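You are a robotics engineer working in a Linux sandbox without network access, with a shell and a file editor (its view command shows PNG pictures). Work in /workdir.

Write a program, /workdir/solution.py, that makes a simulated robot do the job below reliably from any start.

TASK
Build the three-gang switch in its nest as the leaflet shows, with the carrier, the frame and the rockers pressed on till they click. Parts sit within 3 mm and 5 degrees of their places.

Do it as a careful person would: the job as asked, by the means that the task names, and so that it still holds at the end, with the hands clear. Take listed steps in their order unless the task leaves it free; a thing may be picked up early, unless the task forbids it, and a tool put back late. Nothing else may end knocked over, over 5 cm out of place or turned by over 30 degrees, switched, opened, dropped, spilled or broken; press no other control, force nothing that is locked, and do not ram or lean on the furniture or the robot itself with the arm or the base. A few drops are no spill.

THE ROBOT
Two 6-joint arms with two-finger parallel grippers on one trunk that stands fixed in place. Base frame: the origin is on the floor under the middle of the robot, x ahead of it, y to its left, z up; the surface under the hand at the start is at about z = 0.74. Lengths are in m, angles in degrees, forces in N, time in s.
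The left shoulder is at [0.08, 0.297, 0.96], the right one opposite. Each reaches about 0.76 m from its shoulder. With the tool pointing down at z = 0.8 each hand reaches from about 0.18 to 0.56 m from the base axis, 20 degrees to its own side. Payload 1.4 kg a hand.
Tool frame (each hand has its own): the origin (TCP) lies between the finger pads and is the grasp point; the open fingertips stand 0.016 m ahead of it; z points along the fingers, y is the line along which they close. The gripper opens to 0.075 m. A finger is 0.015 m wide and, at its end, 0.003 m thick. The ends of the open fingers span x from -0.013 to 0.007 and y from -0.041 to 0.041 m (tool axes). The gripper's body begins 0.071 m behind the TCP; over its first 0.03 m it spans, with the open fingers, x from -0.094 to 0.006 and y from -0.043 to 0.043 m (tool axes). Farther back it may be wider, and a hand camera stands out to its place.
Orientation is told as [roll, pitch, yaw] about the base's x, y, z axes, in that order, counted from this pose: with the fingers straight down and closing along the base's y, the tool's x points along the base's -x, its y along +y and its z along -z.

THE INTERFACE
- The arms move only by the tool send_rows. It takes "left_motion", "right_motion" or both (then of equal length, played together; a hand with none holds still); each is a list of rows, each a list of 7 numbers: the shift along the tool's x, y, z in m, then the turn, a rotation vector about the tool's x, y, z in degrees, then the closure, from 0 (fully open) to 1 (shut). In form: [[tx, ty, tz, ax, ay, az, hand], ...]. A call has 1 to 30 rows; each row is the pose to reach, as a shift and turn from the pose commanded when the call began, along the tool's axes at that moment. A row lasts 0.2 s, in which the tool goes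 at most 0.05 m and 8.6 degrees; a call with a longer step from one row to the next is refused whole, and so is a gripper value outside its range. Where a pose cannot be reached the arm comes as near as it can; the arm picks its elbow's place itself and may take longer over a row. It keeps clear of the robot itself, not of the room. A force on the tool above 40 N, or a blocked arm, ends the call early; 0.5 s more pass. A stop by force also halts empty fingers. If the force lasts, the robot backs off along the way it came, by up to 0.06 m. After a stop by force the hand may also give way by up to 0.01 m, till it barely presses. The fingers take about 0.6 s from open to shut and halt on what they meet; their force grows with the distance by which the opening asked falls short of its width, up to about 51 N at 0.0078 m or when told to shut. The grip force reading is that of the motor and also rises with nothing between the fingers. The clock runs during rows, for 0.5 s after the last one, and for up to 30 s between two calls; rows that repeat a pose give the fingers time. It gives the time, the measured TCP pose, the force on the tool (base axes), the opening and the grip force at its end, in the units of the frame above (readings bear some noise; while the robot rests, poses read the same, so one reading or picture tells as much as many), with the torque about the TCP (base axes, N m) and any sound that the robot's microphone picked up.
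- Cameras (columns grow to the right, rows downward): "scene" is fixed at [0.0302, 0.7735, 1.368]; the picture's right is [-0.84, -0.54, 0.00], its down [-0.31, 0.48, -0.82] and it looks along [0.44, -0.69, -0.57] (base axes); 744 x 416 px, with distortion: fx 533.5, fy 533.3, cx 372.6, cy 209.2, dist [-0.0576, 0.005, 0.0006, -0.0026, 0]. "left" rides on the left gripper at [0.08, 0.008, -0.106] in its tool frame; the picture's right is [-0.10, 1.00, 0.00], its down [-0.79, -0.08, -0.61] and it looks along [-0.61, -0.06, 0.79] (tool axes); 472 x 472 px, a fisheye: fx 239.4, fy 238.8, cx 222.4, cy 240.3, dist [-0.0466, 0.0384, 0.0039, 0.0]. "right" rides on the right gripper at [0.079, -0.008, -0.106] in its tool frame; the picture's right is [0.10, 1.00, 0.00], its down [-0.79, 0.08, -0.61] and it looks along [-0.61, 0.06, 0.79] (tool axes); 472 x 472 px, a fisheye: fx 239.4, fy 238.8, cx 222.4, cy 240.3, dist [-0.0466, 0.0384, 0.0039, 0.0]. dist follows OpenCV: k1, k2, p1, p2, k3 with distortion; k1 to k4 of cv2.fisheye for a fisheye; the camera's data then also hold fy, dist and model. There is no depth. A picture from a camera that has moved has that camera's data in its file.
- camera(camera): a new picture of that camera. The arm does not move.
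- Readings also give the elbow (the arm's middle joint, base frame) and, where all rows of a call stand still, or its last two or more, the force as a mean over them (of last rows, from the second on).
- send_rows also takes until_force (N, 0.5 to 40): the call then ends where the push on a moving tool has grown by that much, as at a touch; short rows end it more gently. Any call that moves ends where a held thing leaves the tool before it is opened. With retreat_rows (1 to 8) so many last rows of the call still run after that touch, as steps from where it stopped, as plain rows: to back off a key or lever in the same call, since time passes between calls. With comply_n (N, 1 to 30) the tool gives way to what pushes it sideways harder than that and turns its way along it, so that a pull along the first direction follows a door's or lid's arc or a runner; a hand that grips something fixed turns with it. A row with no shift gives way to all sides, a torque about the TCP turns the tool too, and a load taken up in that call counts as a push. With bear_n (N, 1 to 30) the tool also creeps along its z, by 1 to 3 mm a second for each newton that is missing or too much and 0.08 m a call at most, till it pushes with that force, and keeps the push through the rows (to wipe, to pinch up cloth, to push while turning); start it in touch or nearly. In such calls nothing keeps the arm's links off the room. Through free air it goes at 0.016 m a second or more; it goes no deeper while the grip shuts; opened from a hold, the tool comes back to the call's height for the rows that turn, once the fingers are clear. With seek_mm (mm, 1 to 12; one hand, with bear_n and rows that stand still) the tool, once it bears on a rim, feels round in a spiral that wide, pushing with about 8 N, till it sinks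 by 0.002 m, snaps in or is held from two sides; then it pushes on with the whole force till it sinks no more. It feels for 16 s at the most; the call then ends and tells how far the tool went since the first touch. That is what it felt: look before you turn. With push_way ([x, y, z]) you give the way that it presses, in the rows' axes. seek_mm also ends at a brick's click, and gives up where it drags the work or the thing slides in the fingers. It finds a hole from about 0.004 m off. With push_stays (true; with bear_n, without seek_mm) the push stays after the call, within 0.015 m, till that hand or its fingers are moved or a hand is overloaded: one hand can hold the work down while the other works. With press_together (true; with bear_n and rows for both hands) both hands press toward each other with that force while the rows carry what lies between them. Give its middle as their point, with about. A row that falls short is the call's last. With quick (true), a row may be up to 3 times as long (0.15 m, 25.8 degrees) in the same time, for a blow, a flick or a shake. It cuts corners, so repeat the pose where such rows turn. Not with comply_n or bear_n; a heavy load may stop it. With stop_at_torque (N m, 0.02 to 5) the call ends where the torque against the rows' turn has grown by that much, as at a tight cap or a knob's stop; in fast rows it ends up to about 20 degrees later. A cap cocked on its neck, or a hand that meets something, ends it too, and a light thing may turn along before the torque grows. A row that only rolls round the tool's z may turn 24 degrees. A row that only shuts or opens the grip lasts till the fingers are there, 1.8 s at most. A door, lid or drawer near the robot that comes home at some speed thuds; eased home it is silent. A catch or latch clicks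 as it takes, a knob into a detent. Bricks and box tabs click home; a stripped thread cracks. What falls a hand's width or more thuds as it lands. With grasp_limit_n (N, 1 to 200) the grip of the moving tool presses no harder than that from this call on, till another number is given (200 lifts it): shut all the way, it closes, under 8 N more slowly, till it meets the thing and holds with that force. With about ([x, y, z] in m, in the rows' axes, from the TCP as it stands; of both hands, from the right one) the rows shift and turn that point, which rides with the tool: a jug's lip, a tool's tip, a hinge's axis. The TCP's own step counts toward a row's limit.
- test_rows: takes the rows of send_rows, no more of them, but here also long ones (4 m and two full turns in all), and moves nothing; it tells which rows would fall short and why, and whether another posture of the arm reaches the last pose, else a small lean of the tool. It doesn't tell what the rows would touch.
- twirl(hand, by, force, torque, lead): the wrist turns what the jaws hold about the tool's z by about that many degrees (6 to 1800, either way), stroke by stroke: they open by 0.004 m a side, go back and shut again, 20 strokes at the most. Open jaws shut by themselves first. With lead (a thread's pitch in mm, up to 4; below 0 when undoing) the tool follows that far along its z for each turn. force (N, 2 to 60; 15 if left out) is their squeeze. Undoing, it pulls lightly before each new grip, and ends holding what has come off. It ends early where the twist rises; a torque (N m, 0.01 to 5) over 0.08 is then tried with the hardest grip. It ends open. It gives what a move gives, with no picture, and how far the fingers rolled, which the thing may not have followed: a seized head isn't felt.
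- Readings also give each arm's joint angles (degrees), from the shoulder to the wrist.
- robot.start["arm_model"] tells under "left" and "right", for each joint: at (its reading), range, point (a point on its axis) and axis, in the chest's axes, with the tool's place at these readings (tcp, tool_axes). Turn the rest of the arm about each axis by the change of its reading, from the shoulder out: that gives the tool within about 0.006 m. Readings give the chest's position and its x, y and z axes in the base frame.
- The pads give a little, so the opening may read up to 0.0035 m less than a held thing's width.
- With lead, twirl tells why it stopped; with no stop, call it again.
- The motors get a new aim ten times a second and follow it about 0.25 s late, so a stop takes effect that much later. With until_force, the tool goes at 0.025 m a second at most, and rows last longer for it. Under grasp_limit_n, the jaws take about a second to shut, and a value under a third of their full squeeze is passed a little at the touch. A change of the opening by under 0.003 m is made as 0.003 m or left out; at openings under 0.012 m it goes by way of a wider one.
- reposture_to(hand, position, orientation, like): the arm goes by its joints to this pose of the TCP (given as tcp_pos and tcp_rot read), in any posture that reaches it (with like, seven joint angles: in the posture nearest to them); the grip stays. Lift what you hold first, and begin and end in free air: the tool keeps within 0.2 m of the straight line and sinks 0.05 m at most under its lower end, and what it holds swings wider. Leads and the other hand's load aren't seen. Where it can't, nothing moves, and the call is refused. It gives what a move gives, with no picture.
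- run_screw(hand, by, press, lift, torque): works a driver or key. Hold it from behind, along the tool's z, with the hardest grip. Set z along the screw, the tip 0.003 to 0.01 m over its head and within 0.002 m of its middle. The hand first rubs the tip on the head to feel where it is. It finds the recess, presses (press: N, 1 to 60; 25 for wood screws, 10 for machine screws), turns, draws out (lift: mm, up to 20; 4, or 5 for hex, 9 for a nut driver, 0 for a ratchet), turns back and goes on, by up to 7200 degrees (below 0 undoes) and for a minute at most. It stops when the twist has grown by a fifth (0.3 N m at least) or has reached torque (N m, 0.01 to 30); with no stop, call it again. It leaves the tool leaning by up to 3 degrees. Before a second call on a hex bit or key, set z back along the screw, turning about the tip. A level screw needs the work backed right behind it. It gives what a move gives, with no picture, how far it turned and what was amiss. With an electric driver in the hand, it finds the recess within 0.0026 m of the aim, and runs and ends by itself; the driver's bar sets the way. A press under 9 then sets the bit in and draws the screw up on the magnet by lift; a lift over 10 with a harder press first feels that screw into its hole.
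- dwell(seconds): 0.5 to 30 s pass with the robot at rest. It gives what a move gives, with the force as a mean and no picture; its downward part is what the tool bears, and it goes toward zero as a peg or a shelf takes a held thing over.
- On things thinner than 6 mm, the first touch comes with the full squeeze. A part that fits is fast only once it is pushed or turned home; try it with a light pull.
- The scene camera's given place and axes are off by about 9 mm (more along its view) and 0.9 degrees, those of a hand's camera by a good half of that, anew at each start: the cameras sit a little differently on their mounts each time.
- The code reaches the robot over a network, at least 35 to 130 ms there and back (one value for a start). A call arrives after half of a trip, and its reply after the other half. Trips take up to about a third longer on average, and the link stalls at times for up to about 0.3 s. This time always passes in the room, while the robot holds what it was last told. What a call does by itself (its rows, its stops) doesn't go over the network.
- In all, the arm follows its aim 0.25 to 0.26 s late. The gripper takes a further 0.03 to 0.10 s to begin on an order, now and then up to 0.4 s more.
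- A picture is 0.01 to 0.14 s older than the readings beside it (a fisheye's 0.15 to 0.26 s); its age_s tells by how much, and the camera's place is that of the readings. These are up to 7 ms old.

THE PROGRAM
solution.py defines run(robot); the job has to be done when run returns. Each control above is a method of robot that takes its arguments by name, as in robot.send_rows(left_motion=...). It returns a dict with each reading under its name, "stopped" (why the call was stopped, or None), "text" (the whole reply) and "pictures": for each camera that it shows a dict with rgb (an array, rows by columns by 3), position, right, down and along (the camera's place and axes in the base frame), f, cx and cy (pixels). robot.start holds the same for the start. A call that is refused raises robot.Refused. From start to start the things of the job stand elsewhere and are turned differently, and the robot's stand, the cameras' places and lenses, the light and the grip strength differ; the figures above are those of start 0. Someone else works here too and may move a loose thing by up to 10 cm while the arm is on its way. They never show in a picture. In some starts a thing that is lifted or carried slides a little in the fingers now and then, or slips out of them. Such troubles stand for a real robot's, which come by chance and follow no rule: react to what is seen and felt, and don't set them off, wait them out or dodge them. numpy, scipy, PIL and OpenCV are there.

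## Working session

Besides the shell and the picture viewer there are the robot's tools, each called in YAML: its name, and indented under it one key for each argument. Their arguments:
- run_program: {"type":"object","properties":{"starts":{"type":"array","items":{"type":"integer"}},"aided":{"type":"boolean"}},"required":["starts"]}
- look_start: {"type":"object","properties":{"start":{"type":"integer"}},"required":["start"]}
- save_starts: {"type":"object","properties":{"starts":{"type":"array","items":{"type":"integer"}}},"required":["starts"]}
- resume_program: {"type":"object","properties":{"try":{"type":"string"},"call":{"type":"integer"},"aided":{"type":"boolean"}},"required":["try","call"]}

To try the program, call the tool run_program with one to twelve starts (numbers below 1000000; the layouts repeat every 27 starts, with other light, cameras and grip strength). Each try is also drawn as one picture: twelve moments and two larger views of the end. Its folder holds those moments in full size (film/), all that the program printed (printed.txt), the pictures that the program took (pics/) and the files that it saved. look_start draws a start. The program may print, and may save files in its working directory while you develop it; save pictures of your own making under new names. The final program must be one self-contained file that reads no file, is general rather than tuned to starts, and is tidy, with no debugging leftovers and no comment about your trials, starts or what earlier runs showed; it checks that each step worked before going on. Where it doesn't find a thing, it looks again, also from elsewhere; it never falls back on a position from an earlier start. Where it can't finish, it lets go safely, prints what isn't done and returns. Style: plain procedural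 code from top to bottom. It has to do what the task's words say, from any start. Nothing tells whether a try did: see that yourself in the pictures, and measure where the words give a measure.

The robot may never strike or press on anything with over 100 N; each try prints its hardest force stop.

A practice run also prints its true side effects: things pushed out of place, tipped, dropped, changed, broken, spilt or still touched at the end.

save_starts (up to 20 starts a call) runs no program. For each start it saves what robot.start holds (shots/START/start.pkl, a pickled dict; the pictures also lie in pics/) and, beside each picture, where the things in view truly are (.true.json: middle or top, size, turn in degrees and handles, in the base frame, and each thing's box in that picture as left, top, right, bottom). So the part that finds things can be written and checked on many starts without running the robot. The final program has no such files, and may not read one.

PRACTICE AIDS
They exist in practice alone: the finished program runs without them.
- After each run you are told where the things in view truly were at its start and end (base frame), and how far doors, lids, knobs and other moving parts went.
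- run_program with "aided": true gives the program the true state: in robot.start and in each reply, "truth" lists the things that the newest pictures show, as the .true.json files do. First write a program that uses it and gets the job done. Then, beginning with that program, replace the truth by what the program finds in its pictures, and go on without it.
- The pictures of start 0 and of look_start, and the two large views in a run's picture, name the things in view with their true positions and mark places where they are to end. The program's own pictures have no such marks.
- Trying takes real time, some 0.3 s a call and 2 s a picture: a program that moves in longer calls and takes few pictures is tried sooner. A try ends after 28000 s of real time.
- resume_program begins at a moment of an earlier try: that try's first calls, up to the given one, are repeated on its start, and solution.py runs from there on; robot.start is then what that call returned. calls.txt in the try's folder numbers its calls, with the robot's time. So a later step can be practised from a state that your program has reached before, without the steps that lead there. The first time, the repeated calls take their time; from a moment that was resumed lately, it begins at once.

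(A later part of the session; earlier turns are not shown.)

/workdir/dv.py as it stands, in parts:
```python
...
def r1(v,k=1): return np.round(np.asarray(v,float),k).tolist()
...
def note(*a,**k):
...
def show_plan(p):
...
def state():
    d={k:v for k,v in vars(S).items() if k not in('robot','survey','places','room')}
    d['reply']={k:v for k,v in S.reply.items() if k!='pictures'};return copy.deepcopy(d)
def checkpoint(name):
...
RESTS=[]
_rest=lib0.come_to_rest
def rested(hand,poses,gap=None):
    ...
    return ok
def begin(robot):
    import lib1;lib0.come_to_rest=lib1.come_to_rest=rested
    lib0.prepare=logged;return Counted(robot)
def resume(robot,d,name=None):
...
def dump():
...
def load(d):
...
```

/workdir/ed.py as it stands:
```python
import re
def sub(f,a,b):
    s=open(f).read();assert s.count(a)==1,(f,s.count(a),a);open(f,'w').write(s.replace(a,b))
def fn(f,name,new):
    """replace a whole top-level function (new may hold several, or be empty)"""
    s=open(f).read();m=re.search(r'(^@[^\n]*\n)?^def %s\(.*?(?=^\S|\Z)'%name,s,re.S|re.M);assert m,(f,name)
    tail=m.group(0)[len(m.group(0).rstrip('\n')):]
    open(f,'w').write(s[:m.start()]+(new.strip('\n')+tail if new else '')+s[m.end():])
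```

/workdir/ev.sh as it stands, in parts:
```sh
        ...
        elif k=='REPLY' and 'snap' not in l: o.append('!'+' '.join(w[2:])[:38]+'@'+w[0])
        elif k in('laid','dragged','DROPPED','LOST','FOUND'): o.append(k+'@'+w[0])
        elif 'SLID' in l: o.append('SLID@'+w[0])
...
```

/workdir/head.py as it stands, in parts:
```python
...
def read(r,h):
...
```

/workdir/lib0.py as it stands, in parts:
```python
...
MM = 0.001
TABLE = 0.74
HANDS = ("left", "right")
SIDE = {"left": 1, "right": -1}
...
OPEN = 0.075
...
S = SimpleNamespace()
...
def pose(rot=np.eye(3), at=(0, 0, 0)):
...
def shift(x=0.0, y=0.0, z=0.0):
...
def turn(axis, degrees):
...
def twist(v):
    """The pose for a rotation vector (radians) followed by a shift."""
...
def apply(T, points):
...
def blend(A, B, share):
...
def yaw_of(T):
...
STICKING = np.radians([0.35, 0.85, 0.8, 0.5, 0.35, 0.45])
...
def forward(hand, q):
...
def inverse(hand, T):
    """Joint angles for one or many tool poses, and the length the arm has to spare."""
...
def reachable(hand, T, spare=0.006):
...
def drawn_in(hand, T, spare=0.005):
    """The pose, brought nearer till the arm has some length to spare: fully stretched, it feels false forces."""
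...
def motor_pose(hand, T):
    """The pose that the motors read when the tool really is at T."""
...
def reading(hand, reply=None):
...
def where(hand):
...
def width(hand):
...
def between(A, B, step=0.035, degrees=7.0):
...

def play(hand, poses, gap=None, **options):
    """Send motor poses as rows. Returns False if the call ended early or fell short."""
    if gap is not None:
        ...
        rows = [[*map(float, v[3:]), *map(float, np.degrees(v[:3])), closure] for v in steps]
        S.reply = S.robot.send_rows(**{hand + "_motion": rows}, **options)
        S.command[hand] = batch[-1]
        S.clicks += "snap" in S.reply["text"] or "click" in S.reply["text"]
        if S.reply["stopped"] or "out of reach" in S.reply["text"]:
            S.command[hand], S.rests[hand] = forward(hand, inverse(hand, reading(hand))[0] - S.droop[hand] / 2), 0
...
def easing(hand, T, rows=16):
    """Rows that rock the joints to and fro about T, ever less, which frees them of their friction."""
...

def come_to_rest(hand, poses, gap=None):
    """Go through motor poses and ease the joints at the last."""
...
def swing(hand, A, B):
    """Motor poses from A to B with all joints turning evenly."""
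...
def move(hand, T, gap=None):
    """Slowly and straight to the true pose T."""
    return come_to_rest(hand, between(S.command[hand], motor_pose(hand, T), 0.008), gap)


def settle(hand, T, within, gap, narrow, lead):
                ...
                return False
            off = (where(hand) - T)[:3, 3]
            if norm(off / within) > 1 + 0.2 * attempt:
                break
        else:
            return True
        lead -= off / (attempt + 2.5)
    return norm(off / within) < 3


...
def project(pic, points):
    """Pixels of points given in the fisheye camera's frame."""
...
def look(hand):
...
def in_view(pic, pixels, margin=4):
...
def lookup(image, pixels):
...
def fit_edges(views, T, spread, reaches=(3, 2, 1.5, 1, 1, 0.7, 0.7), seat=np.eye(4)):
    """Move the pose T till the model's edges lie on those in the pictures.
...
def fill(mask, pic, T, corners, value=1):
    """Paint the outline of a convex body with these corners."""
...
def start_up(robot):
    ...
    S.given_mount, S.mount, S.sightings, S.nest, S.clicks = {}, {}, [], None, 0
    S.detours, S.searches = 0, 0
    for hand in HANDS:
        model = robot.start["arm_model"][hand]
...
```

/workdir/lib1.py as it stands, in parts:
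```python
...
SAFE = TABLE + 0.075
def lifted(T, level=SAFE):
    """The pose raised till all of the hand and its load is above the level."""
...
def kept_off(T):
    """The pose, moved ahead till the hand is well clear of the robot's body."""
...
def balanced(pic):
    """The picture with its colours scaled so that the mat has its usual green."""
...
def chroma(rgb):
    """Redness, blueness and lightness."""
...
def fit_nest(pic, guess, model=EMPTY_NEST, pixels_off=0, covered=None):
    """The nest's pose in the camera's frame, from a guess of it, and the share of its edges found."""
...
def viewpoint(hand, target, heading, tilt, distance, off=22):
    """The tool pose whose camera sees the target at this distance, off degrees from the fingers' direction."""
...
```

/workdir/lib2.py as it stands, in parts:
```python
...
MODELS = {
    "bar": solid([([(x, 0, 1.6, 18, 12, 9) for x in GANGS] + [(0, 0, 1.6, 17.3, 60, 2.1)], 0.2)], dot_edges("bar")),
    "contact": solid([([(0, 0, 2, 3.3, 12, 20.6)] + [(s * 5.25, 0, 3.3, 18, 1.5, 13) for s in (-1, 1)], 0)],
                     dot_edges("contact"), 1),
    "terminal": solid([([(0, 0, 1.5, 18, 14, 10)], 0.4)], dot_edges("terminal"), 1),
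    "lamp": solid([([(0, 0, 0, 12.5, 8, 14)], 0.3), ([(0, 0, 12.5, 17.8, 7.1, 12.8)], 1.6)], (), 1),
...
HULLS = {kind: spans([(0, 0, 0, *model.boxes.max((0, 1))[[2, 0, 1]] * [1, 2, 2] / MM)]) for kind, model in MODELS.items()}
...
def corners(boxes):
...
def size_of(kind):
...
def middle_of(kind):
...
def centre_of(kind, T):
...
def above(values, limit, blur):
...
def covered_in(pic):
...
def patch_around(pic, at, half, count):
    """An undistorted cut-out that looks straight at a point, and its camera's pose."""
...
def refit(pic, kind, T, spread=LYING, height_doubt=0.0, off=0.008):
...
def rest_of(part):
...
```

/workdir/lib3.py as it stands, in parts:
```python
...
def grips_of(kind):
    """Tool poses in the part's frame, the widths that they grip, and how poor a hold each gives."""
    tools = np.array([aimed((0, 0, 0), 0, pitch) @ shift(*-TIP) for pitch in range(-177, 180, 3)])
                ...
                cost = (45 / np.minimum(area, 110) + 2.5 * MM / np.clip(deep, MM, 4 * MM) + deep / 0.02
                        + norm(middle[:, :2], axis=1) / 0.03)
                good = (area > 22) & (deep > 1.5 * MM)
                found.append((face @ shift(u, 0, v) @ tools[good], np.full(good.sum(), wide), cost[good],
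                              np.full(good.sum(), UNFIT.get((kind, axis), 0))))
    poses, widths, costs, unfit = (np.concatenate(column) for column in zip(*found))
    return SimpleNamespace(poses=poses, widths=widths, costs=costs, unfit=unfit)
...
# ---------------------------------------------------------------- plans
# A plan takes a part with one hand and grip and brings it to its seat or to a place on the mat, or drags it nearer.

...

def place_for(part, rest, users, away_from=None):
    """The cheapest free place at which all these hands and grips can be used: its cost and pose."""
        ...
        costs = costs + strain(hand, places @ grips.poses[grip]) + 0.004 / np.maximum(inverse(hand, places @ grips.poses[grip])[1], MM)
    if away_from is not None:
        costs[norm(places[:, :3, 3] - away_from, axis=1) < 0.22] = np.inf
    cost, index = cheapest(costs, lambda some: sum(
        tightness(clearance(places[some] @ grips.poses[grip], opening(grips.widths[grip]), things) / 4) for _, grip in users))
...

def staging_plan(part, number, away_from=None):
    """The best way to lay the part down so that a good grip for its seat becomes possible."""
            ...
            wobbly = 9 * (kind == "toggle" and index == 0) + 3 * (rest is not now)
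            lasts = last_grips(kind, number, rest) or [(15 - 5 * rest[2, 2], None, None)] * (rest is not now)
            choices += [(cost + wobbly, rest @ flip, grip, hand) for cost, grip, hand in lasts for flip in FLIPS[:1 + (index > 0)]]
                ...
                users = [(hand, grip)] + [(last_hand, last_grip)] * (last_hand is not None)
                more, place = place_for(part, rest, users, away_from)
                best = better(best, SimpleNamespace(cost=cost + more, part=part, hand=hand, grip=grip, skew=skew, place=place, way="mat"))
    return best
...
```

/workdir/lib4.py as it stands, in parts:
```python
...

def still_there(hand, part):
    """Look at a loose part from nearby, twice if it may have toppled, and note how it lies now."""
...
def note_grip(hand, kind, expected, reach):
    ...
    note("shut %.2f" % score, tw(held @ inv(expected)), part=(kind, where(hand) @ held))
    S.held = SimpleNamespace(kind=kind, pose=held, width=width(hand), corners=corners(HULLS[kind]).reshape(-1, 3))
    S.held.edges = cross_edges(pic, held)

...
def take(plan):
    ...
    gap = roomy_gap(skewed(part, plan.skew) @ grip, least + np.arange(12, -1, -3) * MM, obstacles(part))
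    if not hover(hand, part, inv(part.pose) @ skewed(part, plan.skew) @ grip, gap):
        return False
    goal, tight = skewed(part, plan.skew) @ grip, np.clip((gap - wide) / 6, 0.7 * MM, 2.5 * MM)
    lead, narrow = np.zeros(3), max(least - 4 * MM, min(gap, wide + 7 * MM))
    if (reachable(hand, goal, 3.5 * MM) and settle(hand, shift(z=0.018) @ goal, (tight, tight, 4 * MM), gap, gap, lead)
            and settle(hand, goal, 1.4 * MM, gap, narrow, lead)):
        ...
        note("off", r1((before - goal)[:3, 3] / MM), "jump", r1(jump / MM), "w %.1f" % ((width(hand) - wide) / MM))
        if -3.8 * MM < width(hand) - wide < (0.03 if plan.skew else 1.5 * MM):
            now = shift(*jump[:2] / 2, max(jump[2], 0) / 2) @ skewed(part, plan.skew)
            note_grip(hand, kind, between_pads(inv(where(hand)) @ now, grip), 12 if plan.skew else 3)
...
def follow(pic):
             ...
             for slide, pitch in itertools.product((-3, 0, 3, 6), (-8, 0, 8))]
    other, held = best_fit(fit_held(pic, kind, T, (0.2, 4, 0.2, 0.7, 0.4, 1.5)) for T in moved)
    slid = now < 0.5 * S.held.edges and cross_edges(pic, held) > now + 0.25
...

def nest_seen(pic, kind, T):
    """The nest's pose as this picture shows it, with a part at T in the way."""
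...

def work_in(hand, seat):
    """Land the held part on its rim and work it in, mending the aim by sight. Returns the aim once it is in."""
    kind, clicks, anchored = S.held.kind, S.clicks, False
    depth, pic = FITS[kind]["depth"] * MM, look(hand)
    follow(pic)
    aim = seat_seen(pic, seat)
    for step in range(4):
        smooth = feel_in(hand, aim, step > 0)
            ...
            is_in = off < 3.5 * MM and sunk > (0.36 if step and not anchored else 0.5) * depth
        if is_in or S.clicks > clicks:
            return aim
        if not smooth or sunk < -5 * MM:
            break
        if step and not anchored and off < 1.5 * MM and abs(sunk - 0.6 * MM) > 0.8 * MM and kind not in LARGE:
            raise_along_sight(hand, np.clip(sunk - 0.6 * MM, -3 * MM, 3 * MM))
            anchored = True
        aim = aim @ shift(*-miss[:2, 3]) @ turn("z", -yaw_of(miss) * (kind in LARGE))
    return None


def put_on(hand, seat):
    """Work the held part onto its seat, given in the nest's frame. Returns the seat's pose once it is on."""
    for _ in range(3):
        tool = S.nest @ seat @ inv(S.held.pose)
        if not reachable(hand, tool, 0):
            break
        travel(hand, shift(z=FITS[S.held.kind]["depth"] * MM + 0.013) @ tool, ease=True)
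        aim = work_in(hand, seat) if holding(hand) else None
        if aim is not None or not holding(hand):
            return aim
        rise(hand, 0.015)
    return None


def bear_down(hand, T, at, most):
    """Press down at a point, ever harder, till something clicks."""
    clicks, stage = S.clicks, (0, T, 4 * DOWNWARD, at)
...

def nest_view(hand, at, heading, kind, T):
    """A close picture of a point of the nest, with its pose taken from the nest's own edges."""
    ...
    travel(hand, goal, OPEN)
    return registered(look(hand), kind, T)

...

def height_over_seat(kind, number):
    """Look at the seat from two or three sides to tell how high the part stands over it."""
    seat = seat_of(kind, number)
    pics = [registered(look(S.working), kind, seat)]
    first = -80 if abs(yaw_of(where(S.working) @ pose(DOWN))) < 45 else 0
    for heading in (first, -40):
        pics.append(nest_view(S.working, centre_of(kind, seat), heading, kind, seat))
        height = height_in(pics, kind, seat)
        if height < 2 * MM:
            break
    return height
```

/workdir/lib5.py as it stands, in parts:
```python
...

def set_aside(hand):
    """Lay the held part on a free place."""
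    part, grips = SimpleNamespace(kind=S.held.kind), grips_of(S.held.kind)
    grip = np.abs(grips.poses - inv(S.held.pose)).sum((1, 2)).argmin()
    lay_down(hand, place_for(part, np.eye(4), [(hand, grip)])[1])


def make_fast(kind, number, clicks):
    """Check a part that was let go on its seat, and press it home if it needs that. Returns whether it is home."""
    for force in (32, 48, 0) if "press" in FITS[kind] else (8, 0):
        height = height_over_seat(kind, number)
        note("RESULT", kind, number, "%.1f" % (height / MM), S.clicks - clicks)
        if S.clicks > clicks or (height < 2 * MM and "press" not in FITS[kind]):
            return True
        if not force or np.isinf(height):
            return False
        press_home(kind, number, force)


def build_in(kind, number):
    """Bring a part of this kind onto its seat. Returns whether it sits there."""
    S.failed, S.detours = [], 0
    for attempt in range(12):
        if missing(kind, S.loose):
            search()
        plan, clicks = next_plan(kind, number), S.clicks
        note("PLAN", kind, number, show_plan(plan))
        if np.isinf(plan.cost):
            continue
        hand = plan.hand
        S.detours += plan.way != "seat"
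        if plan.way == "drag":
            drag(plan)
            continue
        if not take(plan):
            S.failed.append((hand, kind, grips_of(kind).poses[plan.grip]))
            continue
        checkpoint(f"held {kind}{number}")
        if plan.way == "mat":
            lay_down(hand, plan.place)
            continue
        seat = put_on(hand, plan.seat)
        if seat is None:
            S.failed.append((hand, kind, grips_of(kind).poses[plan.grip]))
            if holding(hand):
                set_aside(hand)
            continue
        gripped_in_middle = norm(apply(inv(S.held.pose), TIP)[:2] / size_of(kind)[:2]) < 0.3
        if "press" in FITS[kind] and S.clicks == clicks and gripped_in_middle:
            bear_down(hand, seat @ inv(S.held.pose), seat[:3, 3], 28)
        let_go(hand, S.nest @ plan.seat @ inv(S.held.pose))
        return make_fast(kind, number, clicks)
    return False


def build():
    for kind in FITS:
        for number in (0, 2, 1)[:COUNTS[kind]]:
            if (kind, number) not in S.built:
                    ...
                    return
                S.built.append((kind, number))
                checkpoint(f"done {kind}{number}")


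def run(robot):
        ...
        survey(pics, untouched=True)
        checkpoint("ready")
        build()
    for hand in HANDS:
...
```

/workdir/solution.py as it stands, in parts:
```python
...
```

View /workdir/v/a.png

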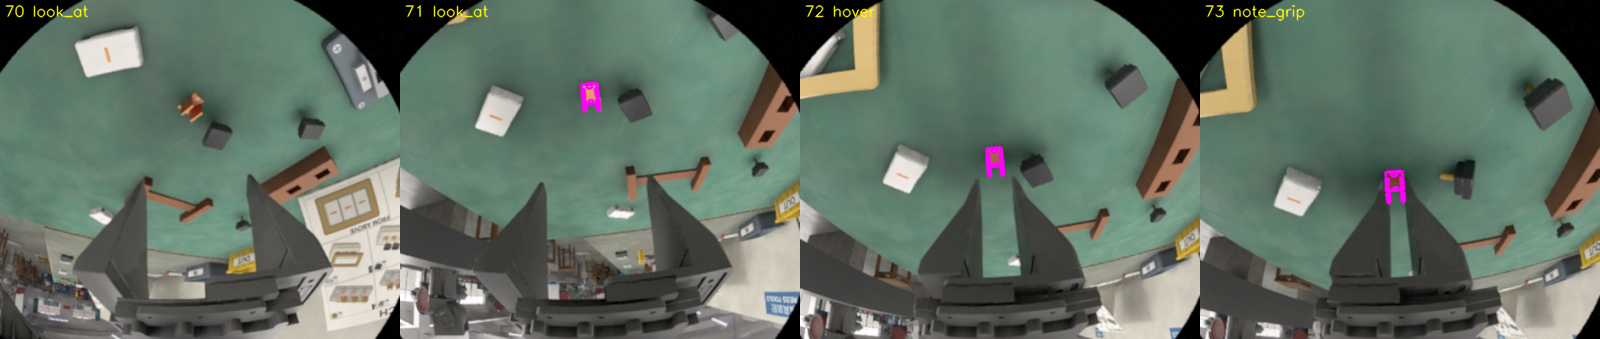

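```bash
cd /workdir && mkdir -p bak && cp lib[0-5].py bak/ && python - <<'E'
from ed import *
# --- grips
sub('lib3.py','''                        + norm(middle[:, :2], axis=1) / 0.03)
                good = (area > 22) & (deep > 1.5 * MM)
                found.append((face @ shift(u, 0, v) @ tools[good], np.full(good.sum(), wide), cost[good],
                              np.full(good.sum(), UNFIT.get((kind, axis), 0))))
''','''                        + norm(middle[:, :2], axis=1) / 0.03 + 4 * (wide > OPEN - 0.01))
                unfit = UNFIT.get((kind, axis), 0) + (middle[:, :2] @ face[:2, 0] / 0.01) ** 2
                good = (area > 22) & (deep > 1.5 * MM)
                found.append((face @ shift(u, 0, v) @ tools[good], np.full(good.sum(), wide), cost[good], unfit[good]))
''')
sub('lib3.py','''"""Tool poses in the part's frame, the widths that they grip, and how poor a hold each gives."""''',
 '''"""Tool poses in the part's frame, the widths that they grip, how poor a hold each gives, and how unfit for seating it is."""''')
# --- clicks
sub('lib0.py','''        S.clicks += "snap" in S.reply["text"] or "click" in S.reply["text"]
''','''        heard = " ".join(line for line in S.reply["text"].splitlines() if line.startswith("heard"))
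        S.clicks += heard.count("snap") + heard.count("click") - heard.count("pop")
''')
sub('lib0.py','''            off = (where(hand) - T)[:3, 3]
            if norm(off / within) > 1 + 0.2 * attempt:
                break
        else:
            return True
''','''            off = (where(hand) - T)[:3, 3]
            if norm(off / within) > 1 + 0.2 * attempt:
                break
        else:
            return True
        if off[2] - lead[2] > 0.012:
            return False
''')
E
grep -rh "REPLY" runs/04*/notes.txt runs/03[67]*/notes.txt | cut -d' ' -f3- | cut -c1-60 | sort | uniq -c
python - <<'E'
import pickle,glob
D=pickle.load(open('/workdir/runs/040_start109/log.pkl','rb'))
print(D['state']['reply']['text'][:900]);print(D['state']['reply'].keys())
E
```

```text
      2 heard: pop
     54 heard: snap
      1 heard: snap, pop
      1 right hand out of reach, approached as far as the arm can: r
      1 stopped in row 10 (right hand): the force on the tool passed
      1 stopped in row 15 (right hand): the force on the tool passed
      1 stopped in row 19 (right hand): the force on the tool passed
time_s: 1352.4
left_tcp_pos: [0.2707, 0.4559, 0.9278]
left_tcp_rot: [1.6, 0.9, 14.6]
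left_ft_force: [1.9, 1.1, 0.3]
left_mean force: [1.61, 0.87, 0.58]
left_torque: [0.05, 0.0, 0.0]
left_width: 0.0749
left_grip_force: 0.0
left_joint angles: [-32.4, 8.4, 0.0, 107.7, 64.3, 91.8, -17.8]
left_elbow: [0.1089, 0.331, 1.2207]
right_tcp_pos: [0.2788, -0.4563, 0.9272]
right_tcp_rot: [-2.3, -1.3, -10.2]
right_ft_force: [1.2, -1.2, 0.1]
right_mean force: [0.16, -0.29, -0.04]
right_torque: [0.01, -0.03, -0.01]
right_width: 0.0749
right_grip_force: 0.1
right_joint angles: [-31.1, 7.5, 0.0, 108.4, 62.0, 91.7, -20.9]
right_elbow: [0.107, -0.3281, 1.2219]
right joints allow a turn about the tool's z of: [150.0, -100.0]
chest position: [0.0001, 0.0001, 0.9599]
chest axes: [[1.0, 0.0, 0.0], [0.0, 1.0, 0.0], [0.0, 0.0, 1.0]]
dict_keys(['stopped', 'text', 'time_s', 'left_tcp_pos', 'left_tcp_rot', 'left_ft_force', 'left_mean force', 'left_torque', 'left_width', 'left_grip_force', 'left_joint angles', 'left_elbow', 'right_tcp_pos', 'right_tcp_rot', 'right_ft_force', 'right_mean force', 'right_torque', 'right_width', 'right_grip_force', 'right_joint angles', 'right_elbow', "right joints allow a turn about the tool's z of", 'chest position', 'chest axes', 'truth'])
```

```bash
cd /workdir && f=$(grep -l "snap, pop" runs/*/notes.txt); echo $f; for x in $f; do grep -B7 -A6 "REPLY heard: snap, pop" $x | cut -c1-150; done
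```

```text
runs/040_start111/notes.txt
712/211 nest 0.63
712/211 after [0.8, 0.8, 0.52, 0.56, 0.54, 0.22, 0.29] warm 0.02 [-0.3 -0.3 1.1|0.4 -0.5 0.7]
712/211 RESULT rocker 1 1.1 0
715/212 nest 0.76
718/212 press 8 [7.0, -3.0, 8.0] [-0.4 1.0 -0.8|-0.1 -0.1 0.2] 
719/212 press 12 [2.0, -2.0, 11.0] [0.2 1.0 0.2|-0.1 -0.0 0.2] 
720/212 press 16 [4.0, -2.0, 15.0] [0.3 0.6 1.0|-0.3 0.2 0.2] 
721/212 REPLY heard: snap, pop
721/212 press 20 [-2.0, 1.0, 16.0] [0.1 0.3 2.4|0.2 0.6 0.2] heard: snap, pop
722/212 REPLY heard: snap
724/213 nest 0.75
726/214 nest 0.63
726/214 after [0.79, 0.78, 0.41, 0.5, 0.45, 0.44, 0.29] warm 0.02 [-0.1 0.0 -0.0|0.3 -0.3 0.1]
726/214 RESULT rocker 1 -0.0 2
```

```bash
cd /workdir && python - <<'E'
from ed import *
sub('lib0.py','''        S.reply = S.robot.send_rows(**{hand + "_motion": rows}, **options)
''','''        try:
            S.reply = S.robot.send_rows(**{hand + "_motion": rows})
        except S.robot.Refused:
            return False
''')
sub('lib0.py','def play(hand, poses, gap=None, **options):','def play(hand, poses, gap=None):')
sub('lib0.py','''"""Send motor poses as rows. Returns False if the call ended early or fell short."""''','''"""Send motor poses as rows and count the catches heard to take. Returns False if the call ended early or fell short."""''')
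sub('lib0.py','''    S.detours, S.searches = 0, 0
''','''    S.detours, S.searches, S.in_order = 0, 0, []
''')
fn('lib1.py','travel','''
def way_to(hand, goal, level):
    """Motor poses that lead to the goal through the free room above the table."""
    first, last = (drawn_in(hand, lifted(P, level)) for P in (S.command[hand], goal))
    poses = [S.command[hand]]
    for P in [first] + [drawn_in(hand, kept_off(lifted(P, level))) for P in swing(hand, first, last)] + [last, goal]:
        poses += between(poses[-1], P, 0.045, 8.3)
    return poses[1:]


def travel(hand, T, gap=None, level=SAFE, ease=False):
    """To the true pose T; if the arm is stopped, once more on a higher way."""
    goal = drawn_in(hand, motor_pose(hand, drawn_in(hand, T)), 4 * MM)
    if not any(play(hand, way_to(hand, goal, height) + (easing(hand, goal) if ease else [goal] * 2), gap)
               for height in (level, level + 0.03)):
        return False
    if ease and S.rests[hand] >= 4:
        S.droop[hand] += 0.15 * np.clip(inverse(hand, reading(hand))[0] - inverse(hand, goal)[0], -STICKING, STICKING)
    # A stop leaves the commanded pose unknown; the places where the arm comes to rest tell it anew.
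    while S.rests[hand] < 4 and play(hand, easing(hand, goal)):
        S.rests[hand] += 1
        asked = forward(hand, inverse(hand, reading(hand))[0] - S.droop[hand])
        S.command[hand] = blend(S.command[hand], asked, 1 / S.rests[hand])
    return True
''')
fn('lib0.py','come_to_rest','')
sub('lib0.py','''    """Slowly and straight to the true pose T."""
    return come_to_rest(hand, between(S.command[hand], motor_pose(hand, T), 0.008), gap)
''','''    """Slowly and straight to the true pose T, and to rest there."""
    goal = motor_pose(hand, T)
    return play(hand, between(S.command[hand], goal, 0.008) + easing(hand, goal), gap)
''')
# planner: a part on the nest may be laid down as it lies
sub('lib3.py','def staging_plan(part, number, away_from=None):','def staging_plan(part, number, way="mat"):')
sub('lib3.py','''[(15 - 5 * rest[2, 2], None, None)] * (rest is not now)''','''[(15 - 5 * rest[2, 2], None, None)] * (rest is not now or way == "off")''')
sub('lib3.py','place_for(part, rest, users, away_from)\n                best','place_for(part, rest, users)\n                best')
sub('lib3.py','place=place, way="mat"))','place=place, way=way))')
sub('lib3.py','def place_for(part, rest, users, away_from=None):','def place_for(part, rest, users):')
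sub('lib3.py','''    if away_from is not None:
        costs[norm(places[:, :3, 3] - away_from, axis=1) < 0.22] = np.inf
''','')
sub('lib3.py','''# A plan takes a part with one hand and grip and brings it to its seat or to a place on the mat, or drags it nearer.''',
'''# A plan names a part, a hand and its way: to the "seat", to a place on the "mat", there "off" the nest, or a "drag" nearer.''')
# neighbours
fn('lib4.py','still_there','''
def note_neighbours(pic, part, moved):
    """Place the things around a part anew from the picture in which it seemed to have moved by so much."""
    for other in without(S.loose + S.fixtures, part):
        if norm((other.pose - part.pose)[:2, 3]) < 0.06 + norm(size_of(other.kind) + size_of(part.kind)) / 2:
            T, score = max((refit(pic, other.kind, shift(*share * moved[:2]) @ other.pose, off=0.012) for share in (0, 1)),
                           key=lambda found: found[1])
            if score > 0.62 and (other.kind != part.kind or norm((T - part.pose)[:2, 3]) > 0.012):
                other.pose = T


def still_there(hand, part):
    """Look at a loose part from nearby, twice if it may have toppled, and note how it lies now."""
    at, distance = centre_of(part.kind, part.pose), 0.155 + norm(size_of(part.kind)) / 2
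    pics = [look_at(hand, at, distance)]
    found = recognise(pics, part.kind, at, 0.02, True)
    if found.score < 0.62 or not part.upright:
        pics.append(look_at(hand, at, distance - 0.02, 50 * SIDE[hand] * np.sign(at[1] * SIDE[hand] - 0.3), 25))
        found = recognise(pics, part.kind, at, 0.02, False, rest_of(part))
    note("close", part.kind, "%.2f" % found.score, r1(at[:2], 3), "up %.1f" % found.pose[2, 2], r1(centre_of(part.kind, found.pose) - at, 3), part=(part.kind, found.pose))
    if found.score < 0.52:
        return False
    part.pose, part.upright = found.pose, found.upright
    note_neighbours(pics[0], part, centre_of(part.kind, part.pose) - at)
    return True
''')
sub('lib4.py','''    if not hover(hand, part, inv(part.pose) @ skewed(part, plan.skew) @ grip, gap):
        return False
''','''    if plan.way == "off":
        use(hand)
        travel(hand, shift(z=0.026) @ skewed(part, plan.skew) @ grip, gap, ease=True)
    elif not hover(hand, part, inv(part.pose) @ skewed(part, plan.skew) @ grip, gap):
        return False
''')
sub('lib4.py','''    lead, narrow = np.zeros(3), max(least - 4 * MM, min(gap, wide + 7 * MM))
''','''    lead, narrow = np.zeros(3), gap if plan.way == "off" else max(least - 4 * MM, min(gap, wide + 7 * MM))
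''')
sub('lib4.py','''        if -3.8 * MM < width(hand) - wide < (0.03 if plan.skew else 1.5 * MM):
''','''        if width(hand) > 2 * MM if plan.way == "off" else -3.8 * MM < width(hand) - wide < (0.03 if plan.skew else 1.5 * MM):
''')
sub('lib4.py','''    S.held = SimpleNamespace(kind=kind, pose=held, width=width(hand), corners=corners(HULLS[kind]).reshape(-1, 3))
''','''    S.held = SimpleNamespace(kind=kind, pose=held, width=width(hand), corners=corners(HULLS[kind]).reshape(-1, 3),
                             taken_from=where(hand) @ held)
''')
sub('lib4.py','''    other, held = best_fit(fit_held(pic, kind, T, (0.2, 4, 0.2, 0.7, 0.4, 1.5)) for T in moved)''','''    _, held = best_fit(fit_held(pic, kind, T, (0.2, 4, 0.2, 0.7, 0.4, 1.5)) for T in moved)''')
fn('lib4.py','nest_seen','''
def nest_seen(pic, kind=None, T=None):
    """The nest's pose as this picture shows it, perhaps with a part at T in the way."""
    covered = covered_in(pic).astype(np.uint8)
    for box in corners(HULLS[kind] + [[-1.5 * MM], [1.5 * MM]]) if kind else ():
        fill(covered, pic, inv(pic["pose"]) @ T, box)
    nest, score = fit_nest(pic, inv(pic["pose"]) @ S.nest, nest_model(), 12, covered > 0)
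    note("nest %.2f" % score, nest=pic["pose"] @ nest)
    return pic["pose"] @ nest if score > 0.4 else S.nest
''')
sub('lib4.py','''def work_in(hand, seat):
    """Land the held part on its rim and work it in, mending the aim by sight. Returns the aim once it is in."""
    kind, clicks, anchored = S.held.kind, S.clicks, False
''','''def work_in(hand, seat, lead):
    """Land the held part on its rim and work it in, mending the aim by sight. Returns whether it is in.

    lead is how far beside the seat the landing is aimed; it is improved in place.
    """
    kind, anchored, last = S.held.kind, False, None
''')
sub('lib4.py','''    aim = seat_seen(pic, seat)
    for step in range(4):''','''    aim = seat_seen(pic, seat) @ shift(*lead)
    for step in range(4):''')
sub('lib4.py','''        if is_in or S.clicks > clicks:
            return aim
        if not smooth or sunk < -5 * MM:
            break
''','''        if is_in:
            return True
        if not smooth or sunk < -5 * MM or off > 8 * MM:
            break
        if step and off > 2.5 * MM and norm((miss - last)[:2, 3]) < 0.4 * off:
            lead -= 0.7 * miss[:2, 3]
            break
''')
sub('lib4.py','''        aim = aim @ shift(*-miss[:2, 3]) @ turn("z", -yaw_of(miss) * (kind in LARGE))
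    return None
''','''        aim, last = aim @ shift(*-miss[:2, 3]) @ turn("z", -yaw_of(miss) * (kind in LARGE)), miss
    return False
''')
fn('lib4.py','put_on','''
def put_on(hand, seat):
    """Work the held part onto its seat, given in the nest's frame. Returns whether it is on."""
    lead = np.zeros(2)
    for _ in range(4):
        tool = S.nest @ seat @ inv(S.held.pose)
        if not reachable(hand, tool, 0):
            break
        there = travel(hand, shift(z=FITS[S.held.kind]["depth"] * MM + 0.013) @ tool, ease=True)
        if there and holding(hand) and work_in(hand, seat, lead):
            return True
        rise(hand, 0.015)
        if not holding(hand):
            break
    return False
''')
fn('lib4.py','nest_view','')
fn('lib4.py','registered','''
def registered(pic, kind=None, T=None):
    """The picture with its pose taken from the nest's edges, perhaps with a part at T in the way."""
    return dict(pic, pose=S.nest @ inv(nest_seen(pic, kind, T)) @ pic["pose"])


def nest_views(hand, kind=None, T=None):
    """Close pictures of the whole nest from two sides."""
    use(hand)
    pics = []
    for heading in (0, -80):
        for tilt in range(20, 50, 3):
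            goal = lifted(viewpoint(hand, S.nest[:3, 3], heading * SIDE[hand], tilt, 0.18, 11), SAFE - 0.012)
            if reachable(hand, goal):
                break
        travel(hand, goal, OPEN)
        pics.append(registered(look(hand), kind, T))
    return pics
''')
fn('lib4.py','height_over_seat','''
def height_over_seat(kind, number):
    """Look at the seat from three sides to tell how high the part stands over it. Also returns the nest's views."""
    seat = seat_of(kind, number)
    near = registered(look(S.working), kind, S.nest @ seat)
    views = nest_views(S.working, kind, S.nest @ seat)
    return height_in([near] + views, kind, seat), views


# ---------------------------------------------------------------- parts astray on the nest

def depths(eye, ways, T, boxes):
    """How far along each ray the nearest of the boxes at the pose T lies; endless if none does."""
    eye, ways = apply(inv(T), eye), (ways @ T[:3, :3] + 1e-10)[:, None]
    a, b = (boxes[:, 0] - eye) / ways, (boxes[:, 1] - eye) / ways
    enters, leaves = np.minimum(a, b).max(2), np.maximum(a, b).min(2)
    return np.where(enters < leaves, enters, np.inf).min(1)


def changes(pic, before):
    """A cut-out of the nest with its rays, the assembly's depth along them, and what differs from an earlier picture."""
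    patch = patch_around(pic, S.nest[:3, 3], 0.125, 280)
    u, v = np.meshgrid(*[(np.arange(patch.count) - (patch.count - 1) / 2) / patch.focal] * 2)
    eye, ways = patch.view[:3, 3], np.dstack([u, v, np.ones_like(u)]).reshape(-1, 3) @ patch.view[:3, :3].T
    far = np.min([depths(eye, ways, T, boxes) for T, boxes in assembly(S.nest)] + [(TABLE - eye[2]) / np.minimum(ways[:, 2], -0.1)], 0)
    pixels = project(before, apply(inv(before["pose"]), eye + ways * far[:, None])).reshape(*u.shape, 2)
    old, new = (np.dstack(chroma(rgb)) for rgb in (cv2.remap(balanced(before), np.float32(pixels), None, cv2.INTER_LINEAR), patch.rgb))
    # Shadows darken a little, so darkening has to be strong to count.
    more = np.maximum((new - cv2.dilate(old, np.ones((3, 3)))) / [0.1, 0.1, 0.22], (cv2.erode(old, np.ones((3, 3))) - new) / [0.1, 0.1, 0.5])
    patch.valid &= in_view(before, pixels) & ~lookup(covered_in(before), pixels)
    patch.changed = cv2.medianBlur(np.float32(above(more.max(2), 1, 0.3) * patch.valid), 3)
    patch.eye, patch.ways, patch.far = eye, ways, far
    return patch


def most_changed(patches, radius):
    """The point over the nest around which most has changed in all cut-outs."""
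    points = apply(S.nest, np.mgrid[-90:91:3, -60:61:3, -21:46:3].reshape(3, -1).T * MM)
    amount = np.ones(len(points))
    for patch in patches:
        sight = apply(inv(patch.view), points)
        pixels = sight[:, :2] / sight[:, 2:] * patch.focal + (patch.count - 1) / 2
        amount *= 0.1 + lookup(cv2.GaussianBlur(patch.changed, (0, 0), radius / 2 / 0.0009), pixels)
    return points[amount.argmax()]


def agreement(kind, T, samples):
    """How well the part at T, as far as the assembly does not hide it, covers just what has changed."""
    both, either = 0, 0.1 * sum(len(changed) for *_, changed in samples) / 4
    for eye, ways, far, changed in samples:
        shows = depths(eye, ways, T, MODELS[kind].boxes) < far
        both, either = both + 2 * changed[shows].sum(), either + changed.sum() + shows.sum()
    return both / either


def astray(kind):
    """The part that has come to lie on the nest since that was last seen in order, or None."""
    pics, radius = nest_views(S.in_order[0]["hand"]), norm(size_of(kind)) / 2
    patches = [changes(pic, before) for pic, before in zip(pics, S.in_order)]
    at, samples, dice = most_changed(patches, radius), [], np.random.default_rng(0)
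    for patch in patches:
        aside = norm(np.cross(patch.ways, at - patch.eye), axis=1) / norm(patch.ways, axis=1)
        near = np.nonzero(patch.valid.ravel() & (aside < 1.2 * radius + 0.005))[0]
        near = dice.permutation(near)[:1200]
        samples.append((patch.eye, patch.ways[near], patch.far[near], patch.changed.ravel()[near]))
    if sum(changed.mean() for *_, changed in samples) < 0.08:
        return None
    tries = [shift(*at) @ turn("z", yaw) @ pose(rest[:3, :3]) @ shift(*-middle_of(kind))
             for rest in rests_of(kind) for yaw in yaw_of(S.nest) + np.arange(0, 180 if abs(rest[2, 2]) > 0.99 else 360, 22.5)]
    tries = [(agreement(kind, T, samples), T) for T in tries]
    for keep, count, reach in ((40, 20, 0.004), (20, 50, 0.0025), (8, 120, 0.0012), (4, 150, 0.0006)):
        tries = sorted(tries, key=lambda found: -found[0])[:keep]
        for k, _ in itertools.product(range(len(tries)), range(count)):
            centre = shift(*centre_of(kind, tries[k][1]))
            T = centre @ twist(dice.normal(size=6) * reach / np.repeat([radius, 1.5], 3)) @ inv(centre) @ tries[k][1]
            tries[k] = best_fit([tries[k], (agreement(kind, T, samples), T)])
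    fits = []
    for _, T in tries:
        level = shift(*centre_of(kind, T))
        views = [(pic, pic["pose"], among_assembly(kind, inv(S.nest) @ T), covered_in(pic)) for pic in pics]
        T, edges = fit_edges(views, level, (4, 4, 4, 1, 1, 1), (2, 1.5, 1, 1, 0.7), inv(level) @ T)
        fits.append((agreement(kind, T, samples) + 0.3 * edges, T))
    score, T = best_fit(fits)
    note("FOUND", kind, r1([fit[0] for fit in fits], 2), r1(apply(inv(S.nest), centre_of(kind, T)) / MM), "up %.2f" % T[2, 2], part=(kind, T))
    return SimpleNamespace(kind=kind, pose=T) if score > 0.55 else None
''')
fn('lib5.py','set_aside','''
def set_aside(hand):
    """Lay the held part on a free place, or else where it came from."""
    part, grips = SimpleNamespace(kind=S.held.kind), grips_of(S.held.kind)
    grip = np.abs(grips.poses - inv(S.held.pose)).sum((1, 2)).argmin()
    cost, place = place_for(part, np.eye(4), [(hand, grip)])
    lay_down(hand, place if np.isfinite(cost) else S.held.taken_from)


def note_failure(plan):
    S.failed.append((plan.hand, plan.part.kind, grips_of(plan.part.kind).poses[plan.grip]))


def clear_nest(kind, number):
    """Bring a part that has gone astray on the nest back to the mat. Returns whether the nest is clear."""
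    for _ in range(5):
        part = astray(kind)
        if part is None:
            return True
        plan = staging_plan(part, number, "off")
        note("PLAN", kind, number, show_plan(plan))
        if np.isinf(plan.cost):
            continue
        if take(plan):
            lay_down(plan.hand, plan.place)
        else:
            note_failure(plan)
    return astray(kind) is None
''')
fn('lib5.py','make_fast','''
def make_fast(kind, number, clicks):
    """Check a part that has left the hand on its seat, and press it home if it needs that. Returns whether it is home."""
    for force in (32, 44, 0) if "press" in FITS[kind] else (8, 0):
        height, views = height_over_seat(kind, number)
        note("RESULT", kind, number, "%.1f" % (height / MM), S.clicks - clicks)
        if "press" not in FITS[kind]:
            home = height < 2 * MM
        elif S.clicks > clicks:
            home = height < 0.9 * MM or np.isinf(height) or not force
        else:
            home = height < 0.6 * MM and not force
        if home:
            S.in_order = views
        if home or not force or np.isinf(height):
            return home
        press_home(kind, number, force)
''')
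fn('lib5.py','build_in','''
def build_in(kind, number):
    """Bring a part of this kind onto its seat. Returns whether it sits there."""
    S.failed, S.detours = [], 0
    for _ in range(14):
        if missing(kind, S.loose) and not clear_nest(kind, number):
            break
        if missing(kind, S.loose):
            search()
        plan, clicks = next_plan(kind, number), S.clicks
        note("PLAN", kind, number, show_plan(plan))
        if np.isinf(plan.cost):
            continue
        S.detours += plan.way != "seat"
        if plan.way == "drag":
            drag(plan)
        elif not take(plan):
            note_failure(plan)
        elif plan.way == "mat":
            lay_down(plan.hand, plan.place)
        else:
            checkpoint(f"held {kind}{number}")
            if put_on(plan.hand, plan.seat):
                let_go(plan.hand, S.nest @ plan.seat @ inv(S.held.pose))
            if holding(plan.hand):
                set_aside(plan.hand)
            elif make_fast(kind, number, clicks):
                return True
            note_failure(plan)
    return False


def press_again():
    """If a catch was heard to let go, press the parts that click till it has taken again."""
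    catches = [(kind, number) for kind, number in S.built if "press" in FITS[kind]]
    for kind, number in reversed(catches):
        if S.clicks < len(catches) and (kind != "carrier" or len(catches) == 1):
            press_home(kind, number, 32)
''')
sub('lib5.py','''                S.built.append((kind, number))
''','''                S.built.append((kind, number))
                press_again()
''')
sub('lib5.py','''        checkpoint("ready")
''','''        S.in_order = nest_views(HANDS[0])
        checkpoint("ready")
''')
# dev harness
s=open('dv.py').read()
a=s.index('_rest=lib0.come_to_rest');b=s.index('def begin')
s=s[:a]+s[b:]
s=s.replace("    import lib1;lib0.come_to_rest=lib1.come_to_rest=rested\n","")
s=s.replace("d={k:v for k,v in vars(S).items() if k not in('robot','survey','places','room')}","d={k:v for k,v in vars(S).items() if k not in('robot','survey','places','room')}\n    d['in_order']=[{a:b for a,b in p.items() if a not in('dx','dy','balanced','covered')} for p in d.get('in_order',[])]")
open('dv.py','w').write(s)
E
python -c "import dv,lib5"; cat lib5.py | sed -n 95,150p
```

```text
        elif not take(plan):
            note_failure(plan)
        elif plan.way == "mat":
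            lay_down(plan.hand, plan.place)
        else:
            checkpoint(f"held {kind}{number}")
            if put_on(plan.hand, plan.seat):
                let_go(plan.hand, S.nest @ plan.seat @ inv(S.held.pose))
            if holding(plan.hand):
                set_aside(plan.hand)
            elif make_fast(kind, number, clicks):
                return True
            note_failure(plan)
    return False


def press_again():
    """If a catch was heard to let go, press the parts that click till it has taken again."""
    catches = [(kind, number) for kind, number in S.built if "press" in FITS[kind]]
    for kind, number in reversed(catches):
        if S.clicks < len(catches) and (kind != "carrier" or len(catches) == 1):
            press_home(kind, number, 32)


def build():
    for kind in FITS:
        for number in (0, 2, 1)[:COUNTS[kind]]:
            if (kind, number) not in S.built:
                if not build_in(kind, number):
                    return
                S.built.append((kind, number))
                press_again()
                checkpoint(f"done {kind}{number}")


def run(robot):
    start_up(robot)
    pics = get_ready()
    if pics:
        survey(pics, untouched=True)
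        S.in_order = nest_views(HANDS[0])
        checkpoint("ready")
        build()
    for hand in HANDS:
        park(hand, OPEN)
    left = [f"{kind} {number + 1}" for kind in FITS for number in range(COUNTS[kind]) if (kind, number) not in S.built]
    print("Not built in: " + ", ".join(left) if left else "The switch is built.")
```

```bash
cd /workdir && cat > drop_dev.py <<'E'
import sys;sys.path.insert(0,'/workdir')
import dv,lib5
from lib4 import *
def run(robot):
  try:
    dv.QUIET[0]=True
    rng=np.random.default_rng(int(robot.start['pictures']['left']['rgb'].sum()))
    todo={(k,int(rng.integers(COUNTS[k]))) for k in FITS};real=lib5.put_on
    def put_on(hand,seat):
        kind=S.held.kind;key=(kind,sum(b[0]==kind for b in S.built))
        if key not in todo: return real(hand,seat)
        todo.remove(key)
        top=max(apply(inv(S.nest)@T,corners(b))[...,2].max() for T,b in assembly(S.nest))
        for _ in range(50):
            wide=rng.choice([.006,.03]);T=S.nest@shift(*rng.normal(size=2)*wide*[1,.6],top+.006-seat[2,3])@seat@turn('z',rng.normal()*wide*600)@turn('y',rng.normal()*8)
            if reachable(hand,T@inv(S.held.pose)): break
        travel(hand,T@inv(S.held.pose));play(hand,[S.command[hand]]*3,min(OPEN,S.held.width+.02));note('LOST',kind);S.held=None
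        return False
    lib5.put_on=put_on
    lib5.run(dv.begin(robot))
  finally: dv.dump()
E
cp drop_dev.py solution.py; python - <<'E'
from ed import *
sub('ev.sh',"elif k in('laid','dragged','DROPPED','LOST','FOUND'): o.append(k+'@'+w[0])","elif k in('laid','dragged','DROPPED','LOST'): o.append(k+'@'+w[0])\n        elif k=='FOUND': o.append('FOUND%.2f@'%max(eval(l[l.index('['):l.index(']')+1]))+w[0])")
E
```

```text
(no output)
```

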